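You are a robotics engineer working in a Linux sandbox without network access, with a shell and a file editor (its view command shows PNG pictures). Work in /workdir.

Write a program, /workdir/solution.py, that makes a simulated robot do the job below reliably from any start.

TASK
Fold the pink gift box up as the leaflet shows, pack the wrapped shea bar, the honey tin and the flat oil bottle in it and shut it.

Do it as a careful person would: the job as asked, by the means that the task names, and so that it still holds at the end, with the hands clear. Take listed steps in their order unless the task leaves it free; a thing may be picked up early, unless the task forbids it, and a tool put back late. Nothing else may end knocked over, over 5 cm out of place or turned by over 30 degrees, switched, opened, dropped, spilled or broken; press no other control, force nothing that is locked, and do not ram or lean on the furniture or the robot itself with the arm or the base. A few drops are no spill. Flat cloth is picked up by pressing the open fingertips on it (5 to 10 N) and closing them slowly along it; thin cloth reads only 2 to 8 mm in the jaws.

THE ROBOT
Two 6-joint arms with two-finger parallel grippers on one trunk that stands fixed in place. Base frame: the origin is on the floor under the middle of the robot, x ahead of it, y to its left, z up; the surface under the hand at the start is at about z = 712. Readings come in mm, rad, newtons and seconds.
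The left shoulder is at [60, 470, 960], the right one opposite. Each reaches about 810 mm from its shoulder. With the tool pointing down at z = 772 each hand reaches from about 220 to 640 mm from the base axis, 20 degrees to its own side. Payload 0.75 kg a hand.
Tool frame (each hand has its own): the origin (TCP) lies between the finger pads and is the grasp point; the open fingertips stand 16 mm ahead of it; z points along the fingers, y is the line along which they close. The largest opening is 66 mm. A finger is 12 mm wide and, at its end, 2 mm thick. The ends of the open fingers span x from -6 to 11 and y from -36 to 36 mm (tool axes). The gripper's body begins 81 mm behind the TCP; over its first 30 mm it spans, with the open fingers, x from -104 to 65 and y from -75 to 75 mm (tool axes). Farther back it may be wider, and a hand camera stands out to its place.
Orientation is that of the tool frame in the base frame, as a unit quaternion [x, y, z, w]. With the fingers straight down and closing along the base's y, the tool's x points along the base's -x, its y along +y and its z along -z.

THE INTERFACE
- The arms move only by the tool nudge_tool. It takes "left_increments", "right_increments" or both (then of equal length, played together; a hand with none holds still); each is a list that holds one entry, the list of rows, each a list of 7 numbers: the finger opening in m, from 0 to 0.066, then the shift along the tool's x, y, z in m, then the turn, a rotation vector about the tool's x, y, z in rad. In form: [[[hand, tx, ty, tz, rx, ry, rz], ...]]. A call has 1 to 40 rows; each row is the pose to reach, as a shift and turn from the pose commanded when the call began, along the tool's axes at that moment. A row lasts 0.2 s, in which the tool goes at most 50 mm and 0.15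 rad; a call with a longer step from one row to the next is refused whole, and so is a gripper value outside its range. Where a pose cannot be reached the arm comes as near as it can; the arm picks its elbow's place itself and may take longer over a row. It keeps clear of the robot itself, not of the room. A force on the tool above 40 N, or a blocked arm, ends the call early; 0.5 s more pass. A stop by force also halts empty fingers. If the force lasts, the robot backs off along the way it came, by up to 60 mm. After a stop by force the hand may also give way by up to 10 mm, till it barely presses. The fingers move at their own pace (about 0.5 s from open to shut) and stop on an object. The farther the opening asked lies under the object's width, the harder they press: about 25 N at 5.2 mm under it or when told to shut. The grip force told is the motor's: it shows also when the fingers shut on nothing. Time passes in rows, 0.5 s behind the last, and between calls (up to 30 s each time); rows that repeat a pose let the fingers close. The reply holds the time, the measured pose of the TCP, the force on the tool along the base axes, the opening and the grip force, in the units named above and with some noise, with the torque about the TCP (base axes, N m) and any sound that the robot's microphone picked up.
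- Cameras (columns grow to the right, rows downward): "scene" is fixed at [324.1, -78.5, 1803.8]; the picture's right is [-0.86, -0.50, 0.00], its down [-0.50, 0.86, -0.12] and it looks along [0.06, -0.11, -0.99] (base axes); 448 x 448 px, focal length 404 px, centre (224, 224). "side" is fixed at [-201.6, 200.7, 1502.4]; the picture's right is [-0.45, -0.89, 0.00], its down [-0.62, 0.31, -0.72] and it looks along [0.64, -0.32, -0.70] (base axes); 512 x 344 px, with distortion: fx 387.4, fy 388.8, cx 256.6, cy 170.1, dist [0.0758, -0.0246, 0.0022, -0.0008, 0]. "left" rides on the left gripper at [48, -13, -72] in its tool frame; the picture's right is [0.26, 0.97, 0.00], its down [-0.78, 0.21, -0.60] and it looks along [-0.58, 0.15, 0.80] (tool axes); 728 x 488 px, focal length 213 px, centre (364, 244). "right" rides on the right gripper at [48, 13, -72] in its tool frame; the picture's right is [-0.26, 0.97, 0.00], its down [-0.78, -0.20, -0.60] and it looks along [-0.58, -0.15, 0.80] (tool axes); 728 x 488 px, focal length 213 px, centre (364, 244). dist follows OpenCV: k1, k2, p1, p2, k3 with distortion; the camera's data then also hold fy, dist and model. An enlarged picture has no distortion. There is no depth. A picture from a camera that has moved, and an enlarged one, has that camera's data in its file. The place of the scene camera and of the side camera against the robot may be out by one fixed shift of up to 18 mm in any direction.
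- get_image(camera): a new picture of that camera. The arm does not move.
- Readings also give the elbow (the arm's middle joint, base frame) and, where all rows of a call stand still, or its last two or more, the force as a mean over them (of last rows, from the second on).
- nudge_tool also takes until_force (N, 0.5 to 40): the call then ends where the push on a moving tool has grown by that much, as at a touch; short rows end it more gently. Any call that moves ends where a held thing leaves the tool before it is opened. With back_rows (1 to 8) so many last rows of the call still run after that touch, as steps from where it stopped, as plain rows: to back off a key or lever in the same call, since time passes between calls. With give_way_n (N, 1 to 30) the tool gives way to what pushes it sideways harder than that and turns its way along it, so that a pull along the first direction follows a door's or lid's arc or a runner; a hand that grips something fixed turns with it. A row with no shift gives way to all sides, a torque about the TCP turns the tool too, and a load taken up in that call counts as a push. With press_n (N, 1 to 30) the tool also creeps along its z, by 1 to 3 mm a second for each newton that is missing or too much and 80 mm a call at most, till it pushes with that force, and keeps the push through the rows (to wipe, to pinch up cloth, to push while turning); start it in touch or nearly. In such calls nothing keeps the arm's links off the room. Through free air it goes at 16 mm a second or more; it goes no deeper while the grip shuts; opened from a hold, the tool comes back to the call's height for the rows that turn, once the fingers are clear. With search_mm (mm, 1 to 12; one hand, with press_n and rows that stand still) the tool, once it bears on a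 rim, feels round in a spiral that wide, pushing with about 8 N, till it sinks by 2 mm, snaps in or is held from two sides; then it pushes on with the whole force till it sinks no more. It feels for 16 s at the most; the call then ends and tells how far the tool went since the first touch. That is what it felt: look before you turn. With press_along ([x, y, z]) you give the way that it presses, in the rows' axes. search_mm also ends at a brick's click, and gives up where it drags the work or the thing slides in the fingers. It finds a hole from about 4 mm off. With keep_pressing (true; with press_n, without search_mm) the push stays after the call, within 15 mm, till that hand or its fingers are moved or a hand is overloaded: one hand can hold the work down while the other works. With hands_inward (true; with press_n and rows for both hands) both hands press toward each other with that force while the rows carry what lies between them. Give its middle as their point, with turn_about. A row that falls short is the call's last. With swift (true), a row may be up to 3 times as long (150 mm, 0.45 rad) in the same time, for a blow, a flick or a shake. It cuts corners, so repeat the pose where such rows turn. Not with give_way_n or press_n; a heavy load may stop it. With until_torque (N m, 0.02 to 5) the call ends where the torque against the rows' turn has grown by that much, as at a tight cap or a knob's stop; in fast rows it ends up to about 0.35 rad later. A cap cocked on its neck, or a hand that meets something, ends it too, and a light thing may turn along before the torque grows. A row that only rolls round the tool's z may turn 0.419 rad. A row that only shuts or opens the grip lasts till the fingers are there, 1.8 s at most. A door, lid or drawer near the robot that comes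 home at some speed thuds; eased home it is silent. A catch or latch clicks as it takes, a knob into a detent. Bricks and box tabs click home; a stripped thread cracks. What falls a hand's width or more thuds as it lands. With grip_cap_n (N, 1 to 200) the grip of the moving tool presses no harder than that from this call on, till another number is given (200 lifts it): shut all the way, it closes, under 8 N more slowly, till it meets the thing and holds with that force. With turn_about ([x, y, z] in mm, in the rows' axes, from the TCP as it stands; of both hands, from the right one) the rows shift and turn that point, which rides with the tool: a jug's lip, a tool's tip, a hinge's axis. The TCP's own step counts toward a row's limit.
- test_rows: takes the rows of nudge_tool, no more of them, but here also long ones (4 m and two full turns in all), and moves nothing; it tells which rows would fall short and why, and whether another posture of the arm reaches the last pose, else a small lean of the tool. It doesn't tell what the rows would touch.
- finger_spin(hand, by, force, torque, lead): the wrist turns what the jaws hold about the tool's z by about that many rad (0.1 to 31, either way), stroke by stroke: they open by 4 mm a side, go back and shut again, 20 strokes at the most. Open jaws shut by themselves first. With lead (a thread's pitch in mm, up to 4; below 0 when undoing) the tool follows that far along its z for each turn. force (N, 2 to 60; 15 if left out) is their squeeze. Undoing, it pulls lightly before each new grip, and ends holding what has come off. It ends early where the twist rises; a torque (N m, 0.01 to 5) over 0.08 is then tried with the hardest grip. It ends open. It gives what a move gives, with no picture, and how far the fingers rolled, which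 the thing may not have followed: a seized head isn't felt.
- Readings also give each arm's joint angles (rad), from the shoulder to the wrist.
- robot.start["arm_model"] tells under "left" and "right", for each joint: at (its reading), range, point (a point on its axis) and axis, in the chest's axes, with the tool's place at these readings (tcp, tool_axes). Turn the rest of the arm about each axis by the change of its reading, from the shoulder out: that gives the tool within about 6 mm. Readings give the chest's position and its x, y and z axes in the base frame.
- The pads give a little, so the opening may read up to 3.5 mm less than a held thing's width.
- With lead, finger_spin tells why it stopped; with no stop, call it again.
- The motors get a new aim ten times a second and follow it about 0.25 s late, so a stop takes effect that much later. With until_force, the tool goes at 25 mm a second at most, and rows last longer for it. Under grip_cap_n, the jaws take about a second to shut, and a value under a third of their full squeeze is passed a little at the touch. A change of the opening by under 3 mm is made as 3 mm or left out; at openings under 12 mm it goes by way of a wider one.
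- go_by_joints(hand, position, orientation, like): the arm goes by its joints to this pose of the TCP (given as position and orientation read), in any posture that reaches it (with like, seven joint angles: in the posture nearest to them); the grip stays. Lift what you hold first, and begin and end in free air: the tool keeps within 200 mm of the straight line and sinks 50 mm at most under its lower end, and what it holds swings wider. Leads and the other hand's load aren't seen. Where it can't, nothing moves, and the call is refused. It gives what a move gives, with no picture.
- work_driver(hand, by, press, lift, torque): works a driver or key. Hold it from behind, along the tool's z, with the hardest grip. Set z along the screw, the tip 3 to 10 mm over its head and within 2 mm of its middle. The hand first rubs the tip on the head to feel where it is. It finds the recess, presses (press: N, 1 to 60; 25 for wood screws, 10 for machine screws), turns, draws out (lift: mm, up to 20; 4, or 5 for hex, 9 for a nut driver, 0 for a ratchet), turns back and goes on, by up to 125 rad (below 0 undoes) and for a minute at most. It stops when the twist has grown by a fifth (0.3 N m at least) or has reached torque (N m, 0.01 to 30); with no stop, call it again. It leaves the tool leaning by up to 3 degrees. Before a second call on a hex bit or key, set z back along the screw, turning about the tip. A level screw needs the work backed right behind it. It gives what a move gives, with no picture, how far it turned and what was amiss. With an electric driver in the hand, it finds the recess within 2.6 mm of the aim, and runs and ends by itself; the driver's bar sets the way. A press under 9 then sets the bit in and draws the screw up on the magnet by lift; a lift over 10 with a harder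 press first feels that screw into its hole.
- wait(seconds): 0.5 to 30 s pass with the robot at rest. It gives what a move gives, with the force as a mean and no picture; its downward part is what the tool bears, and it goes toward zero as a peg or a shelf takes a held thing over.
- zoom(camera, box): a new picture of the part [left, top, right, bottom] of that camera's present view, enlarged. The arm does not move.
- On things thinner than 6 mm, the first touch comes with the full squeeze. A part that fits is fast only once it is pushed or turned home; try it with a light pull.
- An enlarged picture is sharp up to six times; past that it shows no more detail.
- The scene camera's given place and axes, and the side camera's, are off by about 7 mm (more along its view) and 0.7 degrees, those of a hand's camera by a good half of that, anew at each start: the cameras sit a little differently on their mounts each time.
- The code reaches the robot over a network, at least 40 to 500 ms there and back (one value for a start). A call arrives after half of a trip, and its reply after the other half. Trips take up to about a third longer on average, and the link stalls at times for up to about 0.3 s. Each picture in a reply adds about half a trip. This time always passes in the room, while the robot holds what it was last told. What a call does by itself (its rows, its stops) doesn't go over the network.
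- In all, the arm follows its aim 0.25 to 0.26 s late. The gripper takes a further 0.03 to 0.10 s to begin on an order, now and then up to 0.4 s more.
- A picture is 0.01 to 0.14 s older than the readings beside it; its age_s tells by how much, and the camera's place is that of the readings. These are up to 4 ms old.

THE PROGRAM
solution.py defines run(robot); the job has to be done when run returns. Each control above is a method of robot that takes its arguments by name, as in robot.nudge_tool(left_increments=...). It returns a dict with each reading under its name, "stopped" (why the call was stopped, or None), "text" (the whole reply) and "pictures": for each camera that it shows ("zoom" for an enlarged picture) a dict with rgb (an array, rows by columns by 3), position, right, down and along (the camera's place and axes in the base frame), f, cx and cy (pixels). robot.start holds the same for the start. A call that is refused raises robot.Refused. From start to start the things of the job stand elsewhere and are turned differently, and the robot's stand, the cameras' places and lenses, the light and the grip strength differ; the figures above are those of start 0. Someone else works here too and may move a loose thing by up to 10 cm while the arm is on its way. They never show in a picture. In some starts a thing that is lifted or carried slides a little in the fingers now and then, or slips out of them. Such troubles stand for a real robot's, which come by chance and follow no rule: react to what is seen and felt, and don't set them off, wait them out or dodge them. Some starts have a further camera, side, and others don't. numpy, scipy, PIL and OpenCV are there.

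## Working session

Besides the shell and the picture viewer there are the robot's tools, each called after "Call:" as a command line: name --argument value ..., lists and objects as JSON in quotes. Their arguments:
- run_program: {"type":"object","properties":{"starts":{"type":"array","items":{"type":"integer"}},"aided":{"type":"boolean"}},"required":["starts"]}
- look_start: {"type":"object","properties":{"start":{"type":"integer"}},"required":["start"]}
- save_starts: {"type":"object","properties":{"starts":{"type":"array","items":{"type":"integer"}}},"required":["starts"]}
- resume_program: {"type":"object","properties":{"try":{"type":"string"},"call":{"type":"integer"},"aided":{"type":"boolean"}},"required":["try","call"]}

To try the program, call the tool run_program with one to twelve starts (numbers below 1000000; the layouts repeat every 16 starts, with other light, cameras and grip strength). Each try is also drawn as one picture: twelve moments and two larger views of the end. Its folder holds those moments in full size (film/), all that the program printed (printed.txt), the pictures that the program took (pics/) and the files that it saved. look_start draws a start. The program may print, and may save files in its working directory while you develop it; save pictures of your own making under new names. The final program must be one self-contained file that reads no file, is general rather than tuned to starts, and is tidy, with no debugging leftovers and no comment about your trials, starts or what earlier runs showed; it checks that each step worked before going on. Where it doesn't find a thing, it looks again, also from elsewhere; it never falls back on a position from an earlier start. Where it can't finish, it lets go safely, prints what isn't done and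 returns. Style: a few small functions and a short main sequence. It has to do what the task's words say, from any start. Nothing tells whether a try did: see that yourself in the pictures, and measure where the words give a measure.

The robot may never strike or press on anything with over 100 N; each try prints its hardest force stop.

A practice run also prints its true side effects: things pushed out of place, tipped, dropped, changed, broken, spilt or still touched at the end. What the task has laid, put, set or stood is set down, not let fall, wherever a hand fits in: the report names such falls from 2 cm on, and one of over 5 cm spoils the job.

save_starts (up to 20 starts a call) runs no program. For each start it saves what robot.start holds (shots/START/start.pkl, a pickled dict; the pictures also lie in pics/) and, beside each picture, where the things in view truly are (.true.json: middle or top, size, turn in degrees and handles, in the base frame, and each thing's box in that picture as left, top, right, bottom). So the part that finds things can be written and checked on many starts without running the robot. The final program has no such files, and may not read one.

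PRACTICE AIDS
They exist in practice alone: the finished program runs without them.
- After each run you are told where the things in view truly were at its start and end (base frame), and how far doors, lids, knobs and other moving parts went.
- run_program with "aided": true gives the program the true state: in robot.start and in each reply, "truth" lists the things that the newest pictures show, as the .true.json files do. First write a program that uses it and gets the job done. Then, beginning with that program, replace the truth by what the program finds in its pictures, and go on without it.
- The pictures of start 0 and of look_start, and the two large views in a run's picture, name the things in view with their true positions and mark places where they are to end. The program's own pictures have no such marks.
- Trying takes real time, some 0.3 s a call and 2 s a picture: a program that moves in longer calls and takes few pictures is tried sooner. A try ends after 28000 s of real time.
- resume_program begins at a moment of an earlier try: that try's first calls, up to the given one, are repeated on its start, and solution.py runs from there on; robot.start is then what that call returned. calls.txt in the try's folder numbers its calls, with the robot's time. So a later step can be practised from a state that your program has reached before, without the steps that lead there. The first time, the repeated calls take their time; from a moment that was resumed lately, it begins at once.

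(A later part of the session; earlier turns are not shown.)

```bash
cd /workdir; cat src/i_fold.py; cat dev/b2.sh; cat dev/x.sh
```

```text
# ---- Folding ---------------------------------------------------------------------------------------------------------

def hold(rig, arm, y, least=15, grip=66):
    """Pins the box to the table on its middle line, the wrist leaning out of the other hand's way."""
    point = rig.box.at(0, y, CARD)
    rig.press(arm, point, leaning(arm, point, [rig.box.way(0, -arm.side)], least), grip, 15)


def straddling(anchor, out, R, tilt, width, grip=None):
    """One fingertip on the anchor and the other that far outward, with the hand tilted inward."""
    swing = spin(np.cross(out, UP), tilt)
    tip = anchor + swing @ out * width / 2 + 2 * np.sin(np.radians(max(tilt, 0))) * UP
    return tip, swing @ R, width if grip is None else grip


def stance(rig, arm, name, inset):
    """The best way to straddle a crease: its leeway, the anchor, the way out, the hand's axes and its greatest tilt."""
    box, options = rig.box, []
    out = box.way(*PANELS[name][2])
    for top, foot, roll in product((30, 24, 18), FLAPS[name][1], (np.eye(3), FLIP)):
        anchor, R = box.at(*foot, CARD) - inset * out, axes(-UP, out) @ roll
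        leeway = rig.leeway(arm, [straddling(anchor, out, R, tilt, 66) for tilt in (-5, 12, top)])
        options.append((leeway, anchor, out, R, top))
        if leeway > 0.05:
            break
    return max(options, key=lambda option: min(option[0], 0.05) + option[4] / 1000)


def pin(rig, arm, anchor, out, R, height):
    """Pins the card with one fingertip while the other stands on the table at a flap's edge; returns the anchor."""
    rig.travel(arm, *straddling(anchor + 6 * out + (18 + height) * UP, out, R, -5, 66))
    anchor = anchor + rig.touch(arm, *straddling(anchor + 6 * out + 2.8 * UP, out, R, -5, 66), 6)
    arm.push = -2 * UP
    rig.move(arm, *straddling(anchor - 2 * out + 2.2 * UP, out, R, -4.5, 66), speed=3, hold=1)
    anchor = anchor + out * (out @ (arm.pose()[0] - arm.aim[0]) - 3)
    arm.push = -22 * UP
    rig.play({arm: [straddling(anchor, out, R, -3, 66)] * 2})
    return anchor


def close_over(rig, arm, anchor, out, R, tilt, last):
    """Shuts the jaws step by step around the pinning fingertip while the flap yields."""
    for _ in range(8):
        goal = max(last, arm.width - 9)
        if arm.width > last + 2 and arm.squeeze < 3.5:
            rig.play({arm: [straddling(anchor, out, R, tilt, (arm.width + 2 * goal) / 3, goal - 2)] * 2}, grip_cap_n=8)


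def release(rig, arm, anchor, out, R, tilt):
    """Unpins the card, lets the flap spring back as the jaws open, and draws the hand away."""
    arm.push = 0 * UP
    rig.move(arm, straddling(anchor + 2 * UP, out, R, tilt, arm.width)[0], grip=arm.width, hold=1)
    widths = np.linspace(arm.width, 66, 3 + int((66 - arm.width) / 8))[1:]
    rig.play({arm: [straddling(anchor + (4 + (width - arm.width) / 10) * UP, out, R, tilt, width) for width in widths]})
    rig.move(arm, spared(arm.aim[0] - 24 * arm.aim[1][:, 2] + 20 * UP, arm.aim[1], 3), speed=15)


def stroke(rig, arm, name, angle):
    """Pins the card behind a crease with one fingertip and lifts the flap's edge with the other by tilting the hand."""
    length = FLAPS[name][0]
    reach, rise = length * along(angle)
    inset = min(64 - reach, 34)
    _, planned, out, R, top = stance(rig, arm, name, inset)
    anchor, path = pin(rig, arm, planned, out, R, rise), []
    inset -= max(0, (anchor - planned) @ out)
    for tilt in (*np.linspace(-2.7, -2, 5), *np.linspace(1, top, 6)):
        lead = np.arcsin(min(0.7, (rise + inset * along(tilt)[1]) / length))
        width = length * np.cos(lead) + inset * along(tilt)[0] - 2
        path.append(straddling(anchor, out, R, tilt, width, width - 10))
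    rig.play({arm: path}, grip_cap_n=10.5 if angle < 19 else 8)
    if angle > 19 and name != "inner":
        close_over(rig, arm, anchor, out, R, top, inset * along(110)[1] / along(110 - top)[1] + 4)
        rig.call("wait", seconds=2)
    release(rig, arm, anchor, out, R, top)


def crease(rig, arm, name, angle):
    """Pins the card with one fingertip and bends a standing flap far over with the other."""
    length = FLAPS[name][0]
    inset = min(length + 3, 60 - length * along(angle)[0])
    _, anchor, out, R, top = stance(rig, arm, name, inset)
    rig.travel(arm, *straddling(anchor + 60 * UP, out, R, 0, 66))
    anchor = anchor + rig.touch(arm, *straddling(anchor, out, R, 0, 66))
    arm.push = -20 * UP
    rig.move(arm, hold=1)
    close_over(rig, arm, anchor, out, R, 0, 52)
    rig.play({arm: [straddling(anchor, out, R, tilt, arm.width, arm.aim[2]) for tilt in np.linspace(0, top, 7)]})
    bend = 132 if name == "flap" else 162  # the lid's flap keeps some spring, which holds the lid shut
    close_over(rig, arm, anchor, out, R, top, inset * along(bend)[1] / along(bend - top)[1])
    rig.call("wait", seconds=5 if name in SIDES else 1)
    release(rig, arm, anchor, out, R, top)


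def fold_flap(rig, arm, name, least):
    """Works a flap up until it stays at that angle or more."""
    for _ in range(9):
        box = look(rig, arm, name)
        angle = box.angles[name] + (box.angles["top"] if name == "inner" else 0)
        if angle >= least:
            return
        if angle < 50:
            stroke(rig, arm, name, max(angle, 0))
        else:
            crease(rig, arm, name, angle)
            least -= 1.5
    raise Failed("a flap does not stay up")


def pinch_and_lead(rig, arm, path, opening, parting):
    """Takes a standing panel by its faces at the first pose, leads it along the rest and lets it go."""
    tip, R, _ = path[0]
    rig.travel(arm, tip - 38 * R[:, 2], R, opening)
    rig.guarded(arm, arm.line(tip, speed=10) + [(tip, R, opening)], rows=6)
    rig.play({arm: path[:1] * 4}, grip_cap_n=20)
    rig.play({arm: path + path[-1:]})
    rig.withdraw(arm, parting)


def sliding(box, place, part, sx, y, roll):
    """Path of a hand that holds a side at y and slides the box that part of the way to a place."""
    side, tool = ("side", sx), axes([-sx, 0, 0], UP) @ roll
    boxes = [box.towards(place, share) for share in np.linspace(0, part, 22)]
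    return [(*moved.on(side, [sx * 116, y, 0], {side: 90}, tool), 0) for moved in boxes]


def slide(rig, place):
    """Takes the box by a standing side and slides it to a place."""
    arm = rig.right
    rig.park(rig.left)
    for _ in range(5):
        box = look(rig, arm)
        if box.near(place, 10, 3):
            return
        sides = [sx for sx in (1, -1) if box.angles["side", sx] >= min(50, max(map(box.angles.get, SIDES)))]
        ways = [(part, sliding(box, place, part, *grasp))
                for part in (1, 0.5) for grasp in product(sides, (0, 30, -30), (np.eye(3), FLIP))]
        part, path = max(ways, key=lambda way: min(0.05, arm.room(way[1][::3])))
        pinch_and_lead(rig, arm, path, 66, 56)
        there = box.towards(place, part)
        rig.tracker.assume(Tracker.PLACE, [*there.origin[:2], there.yaw])
    raise Failed("the blank does not come to its place")


def look_after(rig, arm, place):
    """Measures the box with one hand's camera, and slides it back first if it has strayed from its place."""
    rig.park(rig.other(arm))
    if not look(rig, arm).near(place, 30, 12):
        slide(rig, place)
        rig.park(rig.other(arm))
        look(rig, arm)
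    return rig.box


def fetch_blank(rig):
    """Draws the blank to a handy distance, raises one side as a handle and slides it within reach of both hands."""
    arm = rig.right
    rig.park(rig.left)
    for _ in range(5):
        box = look(rig, arm)
        leeways = {side: min(stance(rig, arm, side, 16)[0], 0.1) + box.angles[side] / 1000 for side in SIDES}
        side = max(SIDES, key=leeways.get)
        crept = box.at(-65 * side[1], 0)  # the loose blank creeps away from the side being raised
        if crept[0] > 250 and box.origin[0] < 412 and leeways[side] > 0.02 or box.angles[side] > 50:
            fold_flap(rig, arm, side, 53)
            return slide(rig, SIDE_PLACE)
        way = unit(SIDE_PLACE.origin - box.origin)
        drag(rig, arm, box.at(0, 40, CARD), way)
        rig.tracker.assume(Tracker.PLACE, [*(box.origin + 45 * way)[:2], box.yaw], [30, 30, 8])
    raise Failed("neither side of the blank is within reach")


def fold_sides(rig):
    """Stands both sides up, with the left hand holding the blank down."""
    look_after(rig, rig.left, SIDE_PLACE)
    hold(rig, rig.left, -150)
    for side in SIDES:
        fold_flap(rig, rig.right, side, 86)


def fold_ear(rig, arm, sx, sy):
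    """Takes an ear by its faces and turns it far in, so that it rests across the side."""
    ear, side = ("ear", sx, sy), ("side", sx)
    for _ in range(4):
        box = look(rig, arm, ear)
        if box.angles[ear] > 77:
            return
        stages = through([(90, box.angles[ear]), (88, 75), (86, 157)], 11)
        stages = [*stages, *stages[-1:].repeat(12, 0), *stages[:-9:-1]]
        tool = axes([-sx, -0.1 * sy, 0], UP)
        path = [(*box.on(ear, [117.5 * sx, 99 * sy, 0], {side: a, ear: b}, tool), 0) for a, b in stages]
        pinch_and_lead(rig, arm, arm.best_roll(path), 40, 18)
        rig.tracker.assume(ear, 85)
    raise Failed("an ear does not stay in")


def fold_ears(rig):
    """Turns the back ears in with the right hand and the front ears with the left."""
    slide(rig, WORKPLACE)
    for arm, sy, pinned in ((rig.right, 1, -150), (rig.left, -1, 190)):
        look_after(rig, rig.other(arm), WORKPLACE)
        hold(rig, rig.other(arm), pinned)
        for sx in (1, -1):
            fold_ear(rig, arm, sx, sy)


def rolling(box, wall, bend, tilt, beyond, opened):
    """One fingertip on the inner wall as it rolls in; opened, the other stands that far beyond the front wall's foot."""
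    out, facing = box.way(0, -1), wall + bend
    u, z = (48.1 * along(wall) + 6.9 * along(wall + bend * (0.2 + bend / 600)) + 46 * along(facing)
            + 2.5 * along(facing - 90) - 14 * along(max(facing, 113 + tilt)))
    width, swing = (beyond - u) * opened, spin(np.cross(out, UP), tilt)
    return box.at(-60, -71.7 - u, CARD / 2 + max(z, 2)) + swing @ out * width / 2, swing @ axes(-UP, out), width


def propping(box, wall):
    """Open jaws, the outer finger against the top of the front wall."""
    u, z = 48.1 * along(wall) + 3 * along(wall - 90) - 14 * along(max(wall, 55))
    return straddling(box.at(-60, -71.7 - u, max(z, 3)), box.way(0, 1), axes(-UP, box.way(0, -1)), 35, 66)


def roll_path(box):
    """Path of a hand that raises the front wall, flat or half folded, and rolls the inner wall over it and down."""
    out, front, bent = box.way(0, -1), min(box.angles["front"], 82), box.angles["top"] + box.angles["inner"]
    stages = through([(82, 98, 0, 16, 1), (82, 135, 0, 12, 1), (88, 178, 0, 3, 1)], (6, 8))
    down = [rolling(box, *stage) for stage in stages[:-1]]
    if front + bent > 115:
        path = [propping(box, wall) for wall in np.linspace(front - 8, 85, 10)]
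        tip, R, grip = path[0]
        approach = [(tip - far * R[:, 2], R, grip) for far in (55, 40, 30, 20, 10, 0)]
        return approach + path + between(path[-1], down[4], 8) + down[5:]
    stages = [(max(wall, front), min(bent + more, 88), tilt, 0, 0)
              for wall, more, tilt in ((0, 0, -30), (24, 16, -30), (55, 22, -28), (82, 32, -8))]
    path = [rolling(box, *stage) for stage in through([*stages, (82, 98, 0, 16, 1)], (5, 5, 6, 6))[:-1]]
    tip, R, grip = path[0]
    return [(tip + far * out + max(far - 10, 0) * UP, R, grip) for far in (20, 15, 10, 7, 4, 0)] + path + down


def roll_front_in(rig, box):
    """With the left hand, rolls the inner wall over the ears, and draws the box a little nearer by the doubled wall."""
    arm = rig.left
    path = arm.best_roll(roll_path(box))
    rig.travel(arm, *path[0])
    rig.play({arm: path[:14]}, grip_cap_n=200)
    rig.follow(arm, path[14:-4])
    arm.push = -8 * UP
    rig.play({arm: [(box.at(-60, -68.3, 18), path[-1][1], 0)] * 4})
    arm.push = 0 * UP
    rig.play({arm: [(arm.pose()[0], *arm.aim[1:])] * 4}, grip_cap_n=8)
    rig.withdraw(rig.right)
    there = box.towards(LAST_PLACE, 1)
    rig.move(arm, there.at(-60, -68.3, arm.aim[0][2] - TABLE - 2), there.R @ box.R.T @ arm.aim[1], speed=4, hold=2)
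    rig.tracker.assume(Tracker.PLACE, [*there.origin[:2], there.yaw])
    for name in LOCKED:
        rig.tracker.assume(name, {"top": 60, "inner": 120}.get(name, 89))


def bear_down(rig, arm, top, inward):
    """Presses on the front wall's top, harder and harder while the fingers stay on it, and lifts them again."""
    rig.move(arm, top + 10 * UP, speed=15, hold=1)
    rig.move(arm, top + 3 * UP, speed=3, hold=1)
    for force in (10, 16, 20, 23, 26, 28, 30, 32):
        if arm.trail() < 10 and arm.force[2] < 33.5:
            arm.push = force * (inward * (not rig.clicks) - UP)
            rig.move(arm, hold=2)
            rig.call("wait", seconds=2)
    rig.call("wait", seconds=5)
    arm.push = 0 * UP
    rig.play({arm: [(arm.pose()[0], *arm.aim[1:])] * 2})
    rig.move(arm, np.r_[arm.aim[0][:2], TABLE + 72], speed=6)


def press_tabs_home(rig):
    """With the right hand, presses on the front wall's top until both tabs have clicked into their slots."""
    arm = rig.right
    box = look(rig, arm)
    rig.travel(arm, box.at(62, 10, 85), lean(azimuth(box.way(1, 0)), 25, 270), 0, over=TABLE + 80)
    rig.move(arm, box.at(62, -66, 72))
    for y in (-66.5, -66.5, -64, -69):
        if not rig.clicks:
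            bear_down(rig, arm, box.at(62, y, 52), box.way(0, 1) * (0.4 if rig.left.width > 12 else 0.1))
    rig.move(arm, box.at(62, 10, 85))


def lock_front(rig):
    """Raises the front wall, rolls the inner wall over the ears and presses its tabs into the base."""
    if not rig.clicks:
        if not rig.right.push.any():
            look(rig, rig.right, "front", "inner")
            hold(rig, rig.right, 190)
        if rig.box.angles["front"] < 12:
            fold_flap(rig, rig.left, "inner", 22)
        box = look_after(rig, rig.right, WORKPLACE)
        hold(rig, rig.right, 35, least=35, grip=12)
        roll_front_in(rig, box)
        press_tabs_home(rig)
        rig.park(rig.right)
        rig.withdraw(rig.left, 30)
    if not rig.clicks:
        raise Failed("the front wall's tabs have not taken")
    for name in LOCKED:
        rig.tracker.assume(name, 89)
    if look(rig, rig.left, "front").angles["front"] < 80:
        rig.clicks = 0
        raise Failed("the front wall does not stand")


def crease_lid(rig):
    """Bends the lid's wings and flap up while the table still backs the lid."""
    look_after(rig, rig.left, LAST_PLACE)
    hold(rig, rig.left, 0)
    for name, least in ((("wing", 1), 86), (("wing", -1), 86), ("flap", 69)):
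        fold_flap(rig, rig.right, name, least)


def lift_lid(rig):
    """Lifts the lid by one of its wings, so that it stays high enough for fingers to get under it."""
    arm = rig.right
    for _ in range(3):
        box = look(rig, arm, "back")
        if box.angles["back"] + box.angles["lid"] > 15:
            return
        stages = through([(0, 0), (15, 4), (35, 4), (60, 4)], 4)
        stages = [*stages, *stages[-1:].repeat(3, 0), *stages[:4:-1]]
        tool = spin([1, 0, 0], -40) @ axes(-UP, np.array([1, 0, 0]))
        paths = [[(*box.on("lid", [82.5 * sx, 189.5, 18], {"back": a, "lid": b}, tool @ roll), 0) for a, b in stages]
                 for sx in (1, -1) for roll in (np.eye(3), FLIP)]
        pinch_and_lead(rig, arm, max(paths, key=lambda path: rig.leeway(arm, path)), 30, 20)
        rig.tracker.assume("back", 21)
    raise Failed("the lid does not stay up")


def behind_lid(box, back, lid, r=97, off=4, tilt=35):
    """Open fingertips on the lid's outer face, r from its crease."""
    return box.on("lid", [0, 119.5 + r, -off], {"back": back, "lid": lid})[0], lean(azimuth(box.way(0, 1)), tilt, 180), 66


def swing_lid(rig, box, *stages):
    """Reaches behind the lid with the right hand and pushes it up through the stages; returns the path taken."""
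    low = max(box.angles["back"] - 15, 6.5), max(box.angles["lid"] - 5, 0)
    path = [behind_lid(box, *stage) for stage in through([(*low, 160, 6, 42), (*low, 113, 6, 42), *stages], 4)]
    rig.travel(rig.right, *behind_lid(box, *low, 190, 6, 42))
    rig.guarded(rig.right, rig.right.line(*path[0], speed=15) + path)
    return path


def raise_back(rig):
    """Stands the back wall up against its ears, so that its crease takes."""
    if not rig.left.push.any():
        look_after(rig, rig.left, LAST_PLACE)
        hold(rig, rig.left, 0)
    lift_lid(rig)
    path = swing_lid(rig, rig.box, (45, 5, 85, 6, 50), (70, 7, 45, 5, 52), (92, 8, 15, 4, 48))
    rig.call("wait", seconds=3)
    rig.play({rig.right: path[::-1]})
    rig.withdraw(rig.right)
    rig.tracker.assume("back", 40)
    if look(rig, rig.right, "back", "lid").angles["back"] < 25:
        raise Failed("the back wall has not taken its crease")


def packed(box, item, slack):
    """Whether a thing was set down near its slot and lies clear of where the lid's wings and flap come down."""
    x, y = box.local(item.footprint()).T
    near = item.boxed and np.linalg.norm(box.local(item.place) - item.slot) < slack
    return near and abs(x).max() < 75 and -58 < y.min() and y.max() < 70


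def pack(rig):
    """Sets the things in their slots one by one, until all are seen there."""
    for _ in range(9):
        view = find_items(rig)
        if all(packed(rig.box, item, 25) for item in rig.items):
            return
        outside = [item for item in rig.items if not packed(rig.box, item, 11)]
        item = min(outside, key=lambda item: np.linalg.norm(item.place - rig.box.origin[:2]))
        box = look_after(rig, rig.left, LAST_PLACE)
        relocate(rig, view, item, [(box.at(*item.slot)[:2], box.yaw)])
    raise Failed(f"the {outside[0].name} is not in its place")


def brace_front(rig, box):
    """Sets the left fingertips against the front wall, so that the box cannot slide away from a push on its lid."""
    out = box.way(0, -1)
    tip, R, grip = rig.left.best_roll([(box.at(0, -73, 38), spin(np.cross(out, UP), -42) @ axes(-UP, out), 0)])[0]
    rig.travel(rig.left, tip + 15 * out, R, grip)
    rig.move(rig.left, tip, speed=3, hold=1)


def tuck_flap(rig, box):
    """Bends the flap in with the left fingertips while the right ones lower the lid, until the flap is behind the wall.

    The left ones creep up the flap as they push: that jams the lid against the right ones, so the box cannot slide."""
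    left, right = rig.arms

    def on_flap(lid, flap, r):
        return box.on("flap", [0, 252.4 + r, -3], {"back": 90, "lid": lid, "flap": flap})[0], left.aim[1], 0

    rest = min(box.angles["flap"], 80)
    rig.move(right, *behind_lid(box, 90, 58), speed=6)
    rig.move(left, box.at(0, -88, 55), speed=8)
    rig.move(left, box.at(0, -98, 92), speed=8)
    rig.move(right, *behind_lid(box, 90, 65), speed=6)
    for flap, r in ((rest - 15, 31), (rest, 30), (rest + 15, 25), (rest + 35, 22), (135, 21)):
        rig.move(left, *on_flap(65, flap, r), speed=5, hold=1)
    for lid, flap in ((68, 132), (71, 129), (74, 125), (77, 120)):
        rig.play({left: [on_flap(lid, flap, 21)] * 2, right: [behind_lid(box, 90, lid + 2)] * 2})
    rig.move(left, box.at(0, -100, 68), speed=10)


def shut_lid(rig):
    """Swings the lid over, tucks its wings and flap in, presses it down and sees that it stays."""
    arm = rig.right
    rig.park(rig.left)
    box = look(rig, arm, "back", "lid")
    if box.angles["back"] + box.angles["lid"] < 160:
        look(rig, arm, "flap")
        box = look_after(rig, rig.left, LAST_PLACE)
        brace_front(rig, box)
        if box.angles["lid"] < 20:
            swing_lid(rig, box, (45, 10, 112, 6, 50), (70, 28, 108, 5, 42), (88, 50, 100, 4, 35))
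        else:  # a lid that is bent already would run its wings into the ears unless the back wall goes first
            swing_lid(rig, box, (40, 0, -10, 6, 42), (92, 0, -10, 4, 45), (92, 58, 8, 4, 45), (90, 60, 97, 4, 35))
        tuck_flap(rig, box)
    else:
        rig.travel(arm, *behind_lid(box, 90, 65))
    rig.guarded(arm, [behind_lid(box, 90, lid) for lid in (78, 81, 84, 86, 88, 89, 90, 90, 90)])
    rig.call("wait", seconds=10)
    rig.move(arm, *behind_lid(box, 90, 84), speed=1)
    rig.withdraw(arm)
    for name in ("back", "lid", "flap"):
        rig.tracker.assume(name, 89)
    rig.park(rig.left)
    rig.call("wait", seconds=10)
    angles = look(rig, arm, "back", "lid").angles
    if angles["back"] + angles["lid"] < 174:
        raise Failed("the lid has sprung open")
#!/bin/sh
# build solution.py from src, the harness and the arguments of go()
cd /workdir; cat src/*.py dev/h2.py > solution.py; echo "def run(robot): go(robot,$1)" >> solution.py; python3 -m py_compile solution.py
#!/bin/sh
# build solution.py from src, the harness and an experiment on stdin
cd /workdir; cat src/*.py dev/h2.py - > solution.py; python3 -m py_compile solution.py
```

```bash
cd /workdir; cat src/a_head.py src/b_arm.py src/c_box.py
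```

```text
"""Folds the pink gift box, packs the shea bar, the honey tin and the oil bottle in it, and shuts it.

A hinged model of the blank is fitted to the card's edges in the pictures. That gives the box's place, the angle of
every crease and the errors of the arms' readings. Card springs back, so each fold is worked, measured and worked
again until it stays. A pose is (fingertips, tool axes, opening); lengths are in mm and angles in degrees, except for
joint angles and rotation vectors.
"""
from contextlib import suppress
from itertools import compress, islice, product

import cv2
import numpy as np
from scipy.ndimage import map_coordinates
from scipy.spatial.transform import Rotation

UP = np.array([0.0, 0.0, 1.0])
TABLE = 712.0
CARD = 3.0
FLIP = np.diag([-1.0, -1.0, 1.0])  # half a turn about the tool's axis
TIP = np.array([3.0, 0.0, 16.0])  # middle of the shut fingertips, tool frame
BODY = np.array([[x, side * y, -81] for x, y in ((-104, 30), (-20, 75), (20, 75), (65, 30)) for side in (-1, 1)])
OUTERMOST = np.vstack([BODY, (3, -42, 16), (3, 42, 16), (-108, 0, -135), (42, 0, -154), (0, 42, -154), (0, -42, -154)])
TRUNK = (180, 860)  # the robot's own body lies behind this x and below this z
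DECK = (192, 800)  # its deck hides what lies behind this x and below this z
JOINTS = [0, 1, 3, 4, 5, 6]
DEAD_BAND = np.radians([0.27, 0.13, 0.19, 0.14, 0.1, 0.33])  # lag of each unloaded joint through friction
STIFFNESS = 1000 * np.array([70, 265, 210, 78, 55, 10])  # of each joint, N mm per rad
HAND = np.array([(0, y, -96, 24) for y in (-55, -20, 20, 55)] + [(0, y, -50, 22) for y in (-25, 25)]  # as balls
                + [(-45, 0, -105, 30), (-78, 0, -105, 34), (46, 0, -85, 27), (0, 0, -140, 40), (0, 0, -190, 40)])
FINGERS = np.array([(364, 184), (170, 212), (90, 330), (60, 420), (0, 420), (0, 488),  # hidden in a hand's picture
                    (728, 488), (728, 420), (668, 420), (638, 330), (558, 212)])


class Failed(Exception):
    """A step could not be done."""


class Stopped(Failed):
    """A move did not run its course."""


# ---- Geometry --------------------------------------------------------------------------------------------------------

def unit(v):
    v = np.asarray(v, float)
    return v / np.linalg.norm(v)


def along(degrees):
    return np.array([np.cos(np.radians(degrees)), np.sin(np.radians(degrees))])


def azimuth(v):
    return np.degrees(np.arctan2(v[1], v[0]))


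def turn(rotvec):
    return cv2.Rodrigues(np.asarray(rotvec, float))[0]


def turn_of(R):
    return Rotation.from_matrix(R).as_rotvec()


def spin(axis, degrees):
    return turn(unit(axis) * np.radians(degrees))


def axes(z, y):
    """Tool axes with the fingers along z, closing as nearly as may be along y."""
    z = unit(z)
    y = unit(y - z * (z @ y))
    return np.column_stack([np.cross(y, z), y, z])


def lean(azimuth, tilt, roll=0.0):
    """Tool pointing down with its wrist leaning towards an azimuth; at roll 0 the jaws close across the lean."""
    u = spin(UP, azimuth)[:, 0]
    t = np.radians(tilt)
    return axes(-u * np.sin(t) - UP * np.cos(t), np.cross(u, UP)) @ spin(UP, roll)


def rows_between(a, b, shift, angle):
    """How many steps of at most that shift and angle lead from one pose to another."""
    return int(max(np.linalg.norm(b[0] - a[0]) / shift, np.linalg.norm(turn_of(b[1] @ a[1].T)) / angle)) + 1


def between(a, b, steps):
    """Evenly spaced poses after a, up to b."""
    swing = turn_of(b[1] @ a[1].T)
    return [(a[0] + (b[0] - a[0]) * t, turn(swing * t) @ a[1], b[2]) for t in np.arange(1, steps + 1) / steps]


def through(stages, steps):
    """Evenly spaced rows of numbers that lead through the given ones."""
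    legs = zip(stages, stages[1:], np.broadcast_to(steps, len(stages) - 1))
    return np.vstack([np.linspace(a, b, count, endpoint=False) for a, b, count in legs] + [stages[-1]])


def off_trunk(tip, R):
    """How far a hand keeps from the robot's own body."""
    return (tip + (OUTERMOST - TIP) @ R.T - [TRUNK[0], np.inf, TRUNK[1]]).max(1).min()


def spared(tip, R, margin):
    """The nearest place above and ahead at which a hand keeps that far from the robot's own body."""
    return tip + max(0, margin - off_trunk(tip, R)) * np.array([1, 0, 1])


def gap(path, other):
    """The least distance between two hands anywhere on their paths."""
    a, b = (np.vstack([tip + (HAND[:, :3] - TIP) @ R.T for tip, R, _ in poses]) for poses in (path, other))
    reach = np.tile(HAND[:, 3], len(path))[:, None] + np.tile(HAND[:, 3], len(other))
    return (np.linalg.norm(a[:, None] - b, axis=2) - reach).min()


# ---- The arms --------------------------------------------------------------------------------------------------------

class Arm:
    """One arm: its kinematics, the error of its readings and the pose it was last told."""

    def __init__(self, name, start):
        model = start["arm_model"][name]
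        chest = np.array(start["chest position"], float)
        self.name = name
        self.side = 1 if name == "left" else -1
        self.eye = np.array([48, -13 * self.side, -72]) - TIP  # its camera, from the fingertips
        self.rest = np.array(model["at"])[JOINTS]
        self.range = np.array(model["range"])[JOINTS] + [0.04, -0.04]
        self.range[[2, 4], 0] = 0.22  # clear of the stretched elbow and of the straight wrist
        self.points = np.array(model["point"])[JOINTS] + chest
        self.axes = np.array([unit(model["axis"][j]) for j in JOINTS])
        self.tcp = np.array(model["tcp"]) + chest
        self.tool = Rotation.from_matrix(np.array(model["tool_axes"]).T).as_matrix()
        self.error = np.zeros(18)  # joint zeros, base shift and turn, camera shift and turn
        self.update(start)
        self.push = np.zeros(3)  # force that the fingertips are to exert
        self.aim = (None, None, 66.0)
        self.rest_here()

    def update(self, reply):
        self.read = (np.array(reply[self.name + "_position"], float),
                     Rotation.from_quat(reply[self.name + "_orientation"]).as_matrix())
        self.q = np.array(reply[self.name + "_joint angles"])[JOINTS]
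        self.width = reply[self.name + "_gripper_width"]
        self.squeeze = reply[self.name + "_gripper_force"]
        self.force = np.array(reply[self.name + "_force"], float)

    def chain(self, q):
        """TCP, tool axes, and a point and the direction of each joint's axis."""
        R, shift, points, directions = np.eye(3), np.zeros(3), [], []
        for point, axis, angle in zip(self.points, self.axes, q - self.rest):
            points.append(R @ point + shift)
            directions.append(R @ axis)
            step = turn(axis * angle)
            shift = shift + R @ (point - step @ point)
            R = R @ step
        return R @ self.tcp + shift, R @ self.tool, np.array(points), np.array(directions)

    def effect(self, q, point):
        """How joint angles and a shift and turn of the arm's base move a point that rides on the tool."""
        _, _, points, directions = self.chain(q)
        eye = np.eye(3)
        return np.block([[np.cross(directions, point - points).T, eye, np.cross(eye, point - points[1]).T],
                         [directions.T, 0 * eye, eye]])

    def true_chain(self, q):
        p, R, points, directions = self.chain(q + self.error[:6])
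        tilt = turn(self.error[9:12])
        return tilt @ (p - points[1]) + points[1] + self.error[6:9], tilt @ R, points, directions

    def corrected(self, read, q):
        """The true TCP and tool axes behind a reading."""
        p, R = self.chain(q)[:2]
        true_p, true_R = self.true_chain(q)[:2]
        return read[0] + true_p - p, true_R @ R.T @ read[1]

    def pose(self):
        """Where the fingertips truly are, and the tool's axes."""
        p, R = self.corrected(self.read, self.q)
        return p + R @ TIP, R

    def solve(self, tip, R, q, bounded=False):
        """Joint angles near q that put the fingertips there, and by how much they miss.

        Bounded, the joints keep inside their ranges, and the tool rather leans than misses its place."""
        low, high = self.range.T if bounded else (-9, 9)
        weight = 30 if bounded else 200
        for _ in range(40):
            q = np.clip(q, low, high)
            p, now, points, directions = self.true_chain(q)
            p = p + now @ TIP
            miss = np.r_[tip - p, weight * turn_of(R @ now.T)]
            J = np.vstack([np.cross(directions, p - points).T, weight * directions.T])
            J = J * ~((q <= low) & (miss @ J < 0) | (q >= high) & (miss @ J > 0))
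            step = np.linalg.solve(J.T @ J + 9 * np.eye(6), J.T @ miss)
            if np.abs(step).max() < 5e-5:
                break
            q = q + step * min(1, 0.4 / np.abs(step).max())
        return np.clip(q, low, high), np.linalg.norm(miss)

    def posture(self, tip, R):
        """Joint angles for a pose, elbow up and with the wrist unwound."""
        away = tip - 216 * R[:, 2] - self.points[1]
        ahead = self.tcp - self.points[1]
        waist = self.rest[0] + np.arctan2(away[1], away[0]) - np.arctan2(ahead[1], ahead[0])
        q = np.array([waist, 0.6, 1.2, 0.0, 1.2, 0.0])
        q[5] = turn_of(self.chain(q)[1].T @ R)[2] * np.sign(self.axes[5] @ self.tool[:, 2])
        q = self.solve(tip, R, q)[0]
        return (q + np.pi) % (2 * np.pi) - np.pi

    def stretch(self, pose):
        """The distance from shoulder to wrist, as a share of the most."""
        wrist = pose[0] - 216 * pose[1][:, 2]
        return np.linalg.norm(wrist - self.points[1]) / np.linalg.norm(np.diff(self.points[[1, 2, 4]], axis=0), axis=1).sum()

    def room(self, path):
        """How far, in rad, a path keeps from the ends of the joints' ranges; below zero if it is out of reach."""
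        q, least = self.posture(*path[0][:2]), np.inf
        for tip, R, _ in path:
            q, miss = self.solve(tip, R, q)
            least = min(least, (q - self.range[:, 0]).min(), (self.range[:, 1] - q).min(), 1 - miss, off_trunk(tip, R) / 100)
        return least

    def best_roll(self, path):
        """Of the two rolls that give the same grip, the path in that one which leaves the joints more room."""
        return max(([(tip, R @ roll, grip) for tip, R, grip in path] for roll in (np.eye(3), FLIP)), key=self.room)

    def trail(self):
        """How far the fingertips are from their aim."""
        return np.linalg.norm(self.pose()[0] - self.aim[0])

    def sag(self, q):
        """How far each joint gives under the arm's own weight."""
        p, R, points, directions = self.chain(q)
        weights = ((points[2], 9.1, 2), (points[4], 4.9, 3), (p - 90 * R[:, 2] - 2 * R[:, 0], 2.6, 6))
        return sum((np.cross(at - points, -weight * UP) * directions).sum(1) * (np.arange(6) < borne)
                   for at, weight, borne in weights) / STIFFNESS

    def rest_here(self):
        """Guesses from the readings what the motors aim at, as is needed after a stop."""
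        self.told, self.sure = self.chain(self.q - self.sag(self.q))[:2], False
        self.aim_q, self.lag, self.strain = self.q, np.zeros(6), np.zeros(6)
        self.aim = (*self.pose(), self.aim[2])

    def line(self, tip=None, R=None, grip=None, speed=30, start=None):
        """Evenly spaced poses from the present aim (or from start) to a new one."""
        start = start or self.aim
        end = [old if new is None else new for old, new in zip(start, (tip, R, grip))]
        return between(start, end, rows_between(start, end, speed, min(0.11, speed / 100)))

    def across(self, start, end, R, grip, speed=35):
        """Poses that lead from one point to another at an even slope, while the wrist turns the way its joints allow."""
        q0, q1, path = self.solve(start, self.aim[1], self.aim_q, bounded=True)[0], self.posture(end, R), []
        steps = int(max(np.linalg.norm(end - start) / speed, np.abs(q1 - q0).max() / 0.12)) + 1
        for t in np.arange(1, steps + 1) / steps:
            p, M = self.true_chain(q0 + (q1 - q0) * t)[:2]
            path.append((spared(np.r_[(p + M @ TIP)[:2], start[2] + t * (end[2] - start[2])], M, 12), M, grip))
        return path

    def commands(self, path):
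        """The poses to tell the motors so that the fingertips follow a path in spite of errors and friction."""
        out = []
        for tip, R, grip in path:
            q, miss = self.solve(tip, R, self.aim_q)
            if miss > 1 or (np.minimum(q - self.range[:, 0], self.range[:, 1] - q) < 0).any():
                q = self.solve(tip, R, self.aim_q, bounded=True)[0]
            strain = self.effect(q, tip)[:3, :6].T @ self.push / STIFFNESS
            self.lag = np.clip(self.lag + (q + strain - self.aim_q - self.strain) / np.radians(0.15), -1, 1)
            self.aim_q, self.strain = q, strain
            sag = self.sag(q)
            out.append((*self.chain(q + strain - sag + self.lag * (DEAD_BAND + 0.56 * np.abs(sag)))[:2], grip))
        return out


# ---- The box ---------------------------------------------------------------------------------------------------------

def mirrored(half):
    return half + [(-x, y) for x, y in half[::-1]]


def blank():
    """The panels of the flat blank: parent, a point of the crease, the way out from the crease, and outline."""
    panels = {
        "base": (None, None, None, mirrored([(86.5, -71.7), (86.5, 71.6)])),
        "front": ("base", (0, -71.7), (0, -1), mirrored([(87.5, -119.8), (87.5, -71.7)])),
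        "top": ("front", (0, -119.8), (0, -1), mirrored([(83.3, -126.7), (83.5, -119.8)])),
        "inner": ("top", (0, -126.7), (0, -1), mirrored(
            [(29.5, -172.5), (31, -175.5), (63.5, -175.5), (65, -172.5), (80.7, -172.5), (83.3, -126.7)])),
        "back": ("base", (0, 71.6), (0, 1), mirrored([(87.5, 71.6), (87.5, 119.5)])),
        "lid": ("back", (0, 119.5), (0, 1), mirrored([(83, 119.5), (83, 252.4)])),
        "flap": ("lid", (0, 252.4), (0, 1), mirrored([(77, 252.4), (66, 294.5)]))}
    for sx in (1, -1):
        def half(outline):
            return [(sx * x, y) for x, y in outline[::sx]]
        panels["side", sx] = ("base", (86.5 * sx, 0), (sx, 0), half([(86.5, -69), (134.8, -69), (134.8, 69), (86.5, 69)]))
        panels["ear", sx, -1] = (("side", sx), (0, -68), (0, -1), half(
            [(89.5, -128), (122.8, -128), (132.8, -108), (132.8, -68), (89.5, -68)]))
        panels["ear", sx, 1] = (("side", sx), (0, 68), (0, 1), half(
            [(89.5, 68), (132.8, 68), (132.8, 104.5), (122.8, 124.3), (89.5, 124.3)]))
        panels["wing", sx] = ("lid", (82.2 * sx, 0), (sx, 0), half(
            [(82.2, 126.5), (90, 129.5), (97, 134.5), (104, 141.5), (113, 155), (121.5, 170), (121.5, 232), (82.2, 247.5)]))
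    return panels


def rim(outline):
    """Points every 4 mm along an outline, with the outward direction at each."""
    rows = []
    for a, b in zip(np.array(outline), np.roll(outline, -1, 0)):
        way, length = unit(b - a), np.linalg.norm(b - a)
        rows += [(*(a + way * s), 0, way[1], -way[0], 0) for s in np.arange(2 + length % 4 / 2, length - 1.9, 4)]
    return np.array(rows)


PANELS = blank()
CREASES = list(PANELS)[1:]
RIMS = {name: rim(panel[3]) for name, panel in PANELS.items()}
SIDES = [("side", 1), ("side", -1)]
LOCKED = ["front", "top", "inner", ("ear", 1, -1), ("ear", -1, -1), *SIDES]  # what the tabs hold in place
FLAPS = {"inner": (48.5, [(0, -124)]), "flap": (42, [(0, 252.4)]),  # how long each is, and where its crease may be worked
         **{("side", sx): (48.3, [(86.5 * sx, y) for y in (0, 22, -22, 44, -44)]) for sx in (1, -1)},
         **{("wing", sx): (39.3, [(82.2 * sx, 200)]) for sx in (1, -1)}}


class Box:
    """Place and folds of the box; its frame has x to its right, y to its back and its origin under the base's middle."""

    def __init__(self, x, y, yaw, angles=None):
        self.origin, self.yaw, self.R = np.array([x, y, TABLE]), yaw, spin(UP, yaw)
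        self.angles = angles or dict.fromkeys(CREASES, 0.0)

    def at(self, x, y, z=0.0):
        return self.origin + self.R @ [x, y, z]

    def way(self, x, y, z=0.0):
        return self.R @ unit([x, y, z])

    def frames(self):
        """For each panel, the turn and shift that lead from the flat blank to the room, and the creases that carry it."""
        frames = {"base": (self.R, self.at(0, 0, CARD / 2), {})}
        for name in CREASES:
            parent, point, out, _ = PANELS[name]
            R, shift, creases = frames[parent]
            point, axis = np.array([*point, 0]), np.array([out[1], -out[0], 0])
            fold = turn(axis * np.radians(self.angles[name]))
            frames[name] = (R @ fold, shift + R @ (point - fold @ point), {**creases, name: (shift + R @ point, R @ axis)})
        return frames

    def faces(self):
        """The corners of both faces of every panel."""
        return [np.array(PANELS[name][3]) @ R[:, :2].T + shift + side * CARD / 2 * R[:, 2]
                for name, (R, shift, _) in self.frames().items() for side in (-1, 1)]

    def rims(self):
        """Points along the edges of every panel."""
        return np.vstack([RIMS[name][:, :3] @ R.T + shift for name, (R, shift, _) in self.frames().items()])

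    def cover(self):
        """Points of the table that lie under the box."""
        middles = [face.mean(0) for face in self.faces()[::2]]
        return np.vstack([self.rims()[::2], middles])[:, :2]

    def local(self, points):
        """Points on the table as seen in the box's frame."""
        return (points - self.origin[:2]) @ self.R[:2, :2]

    def on(self, name, point, folds, tool=np.eye(3)):
        """Where a point and axes that ride on a panel of the blank come to be with some creases folded otherwise."""
        R, shift, _ = Box(*self.origin[:2], self.yaw, {**self.angles, **folds}).frames()[name]
        return R @ point + shift, R @ tool

    def near(self, goal, shift, degrees):
        return np.linalg.norm(self.origin - goal.origin) < shift and abs(self.towards(goal, 1).yaw - self.yaw) < degrees

    def towards(self, goal, share):
        """The box that share of the way to another place."""
        x, y, _ = self.origin + share * (goal.origin - self.origin)
        return Box(x, y, self.yaw + share * ((goal.yaw - self.yaw + 180) % 360 - 180), self.angles)


SIDE_PLACE = Box(385, -105, 180)  # here the right hand reaches both sides
WORKPLACE = Box(362, -24, 180)  # here the hands reach the ears and the front wall
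LAST_PLACE = Box(380, -12, 180)  # here they have room for the rest
```

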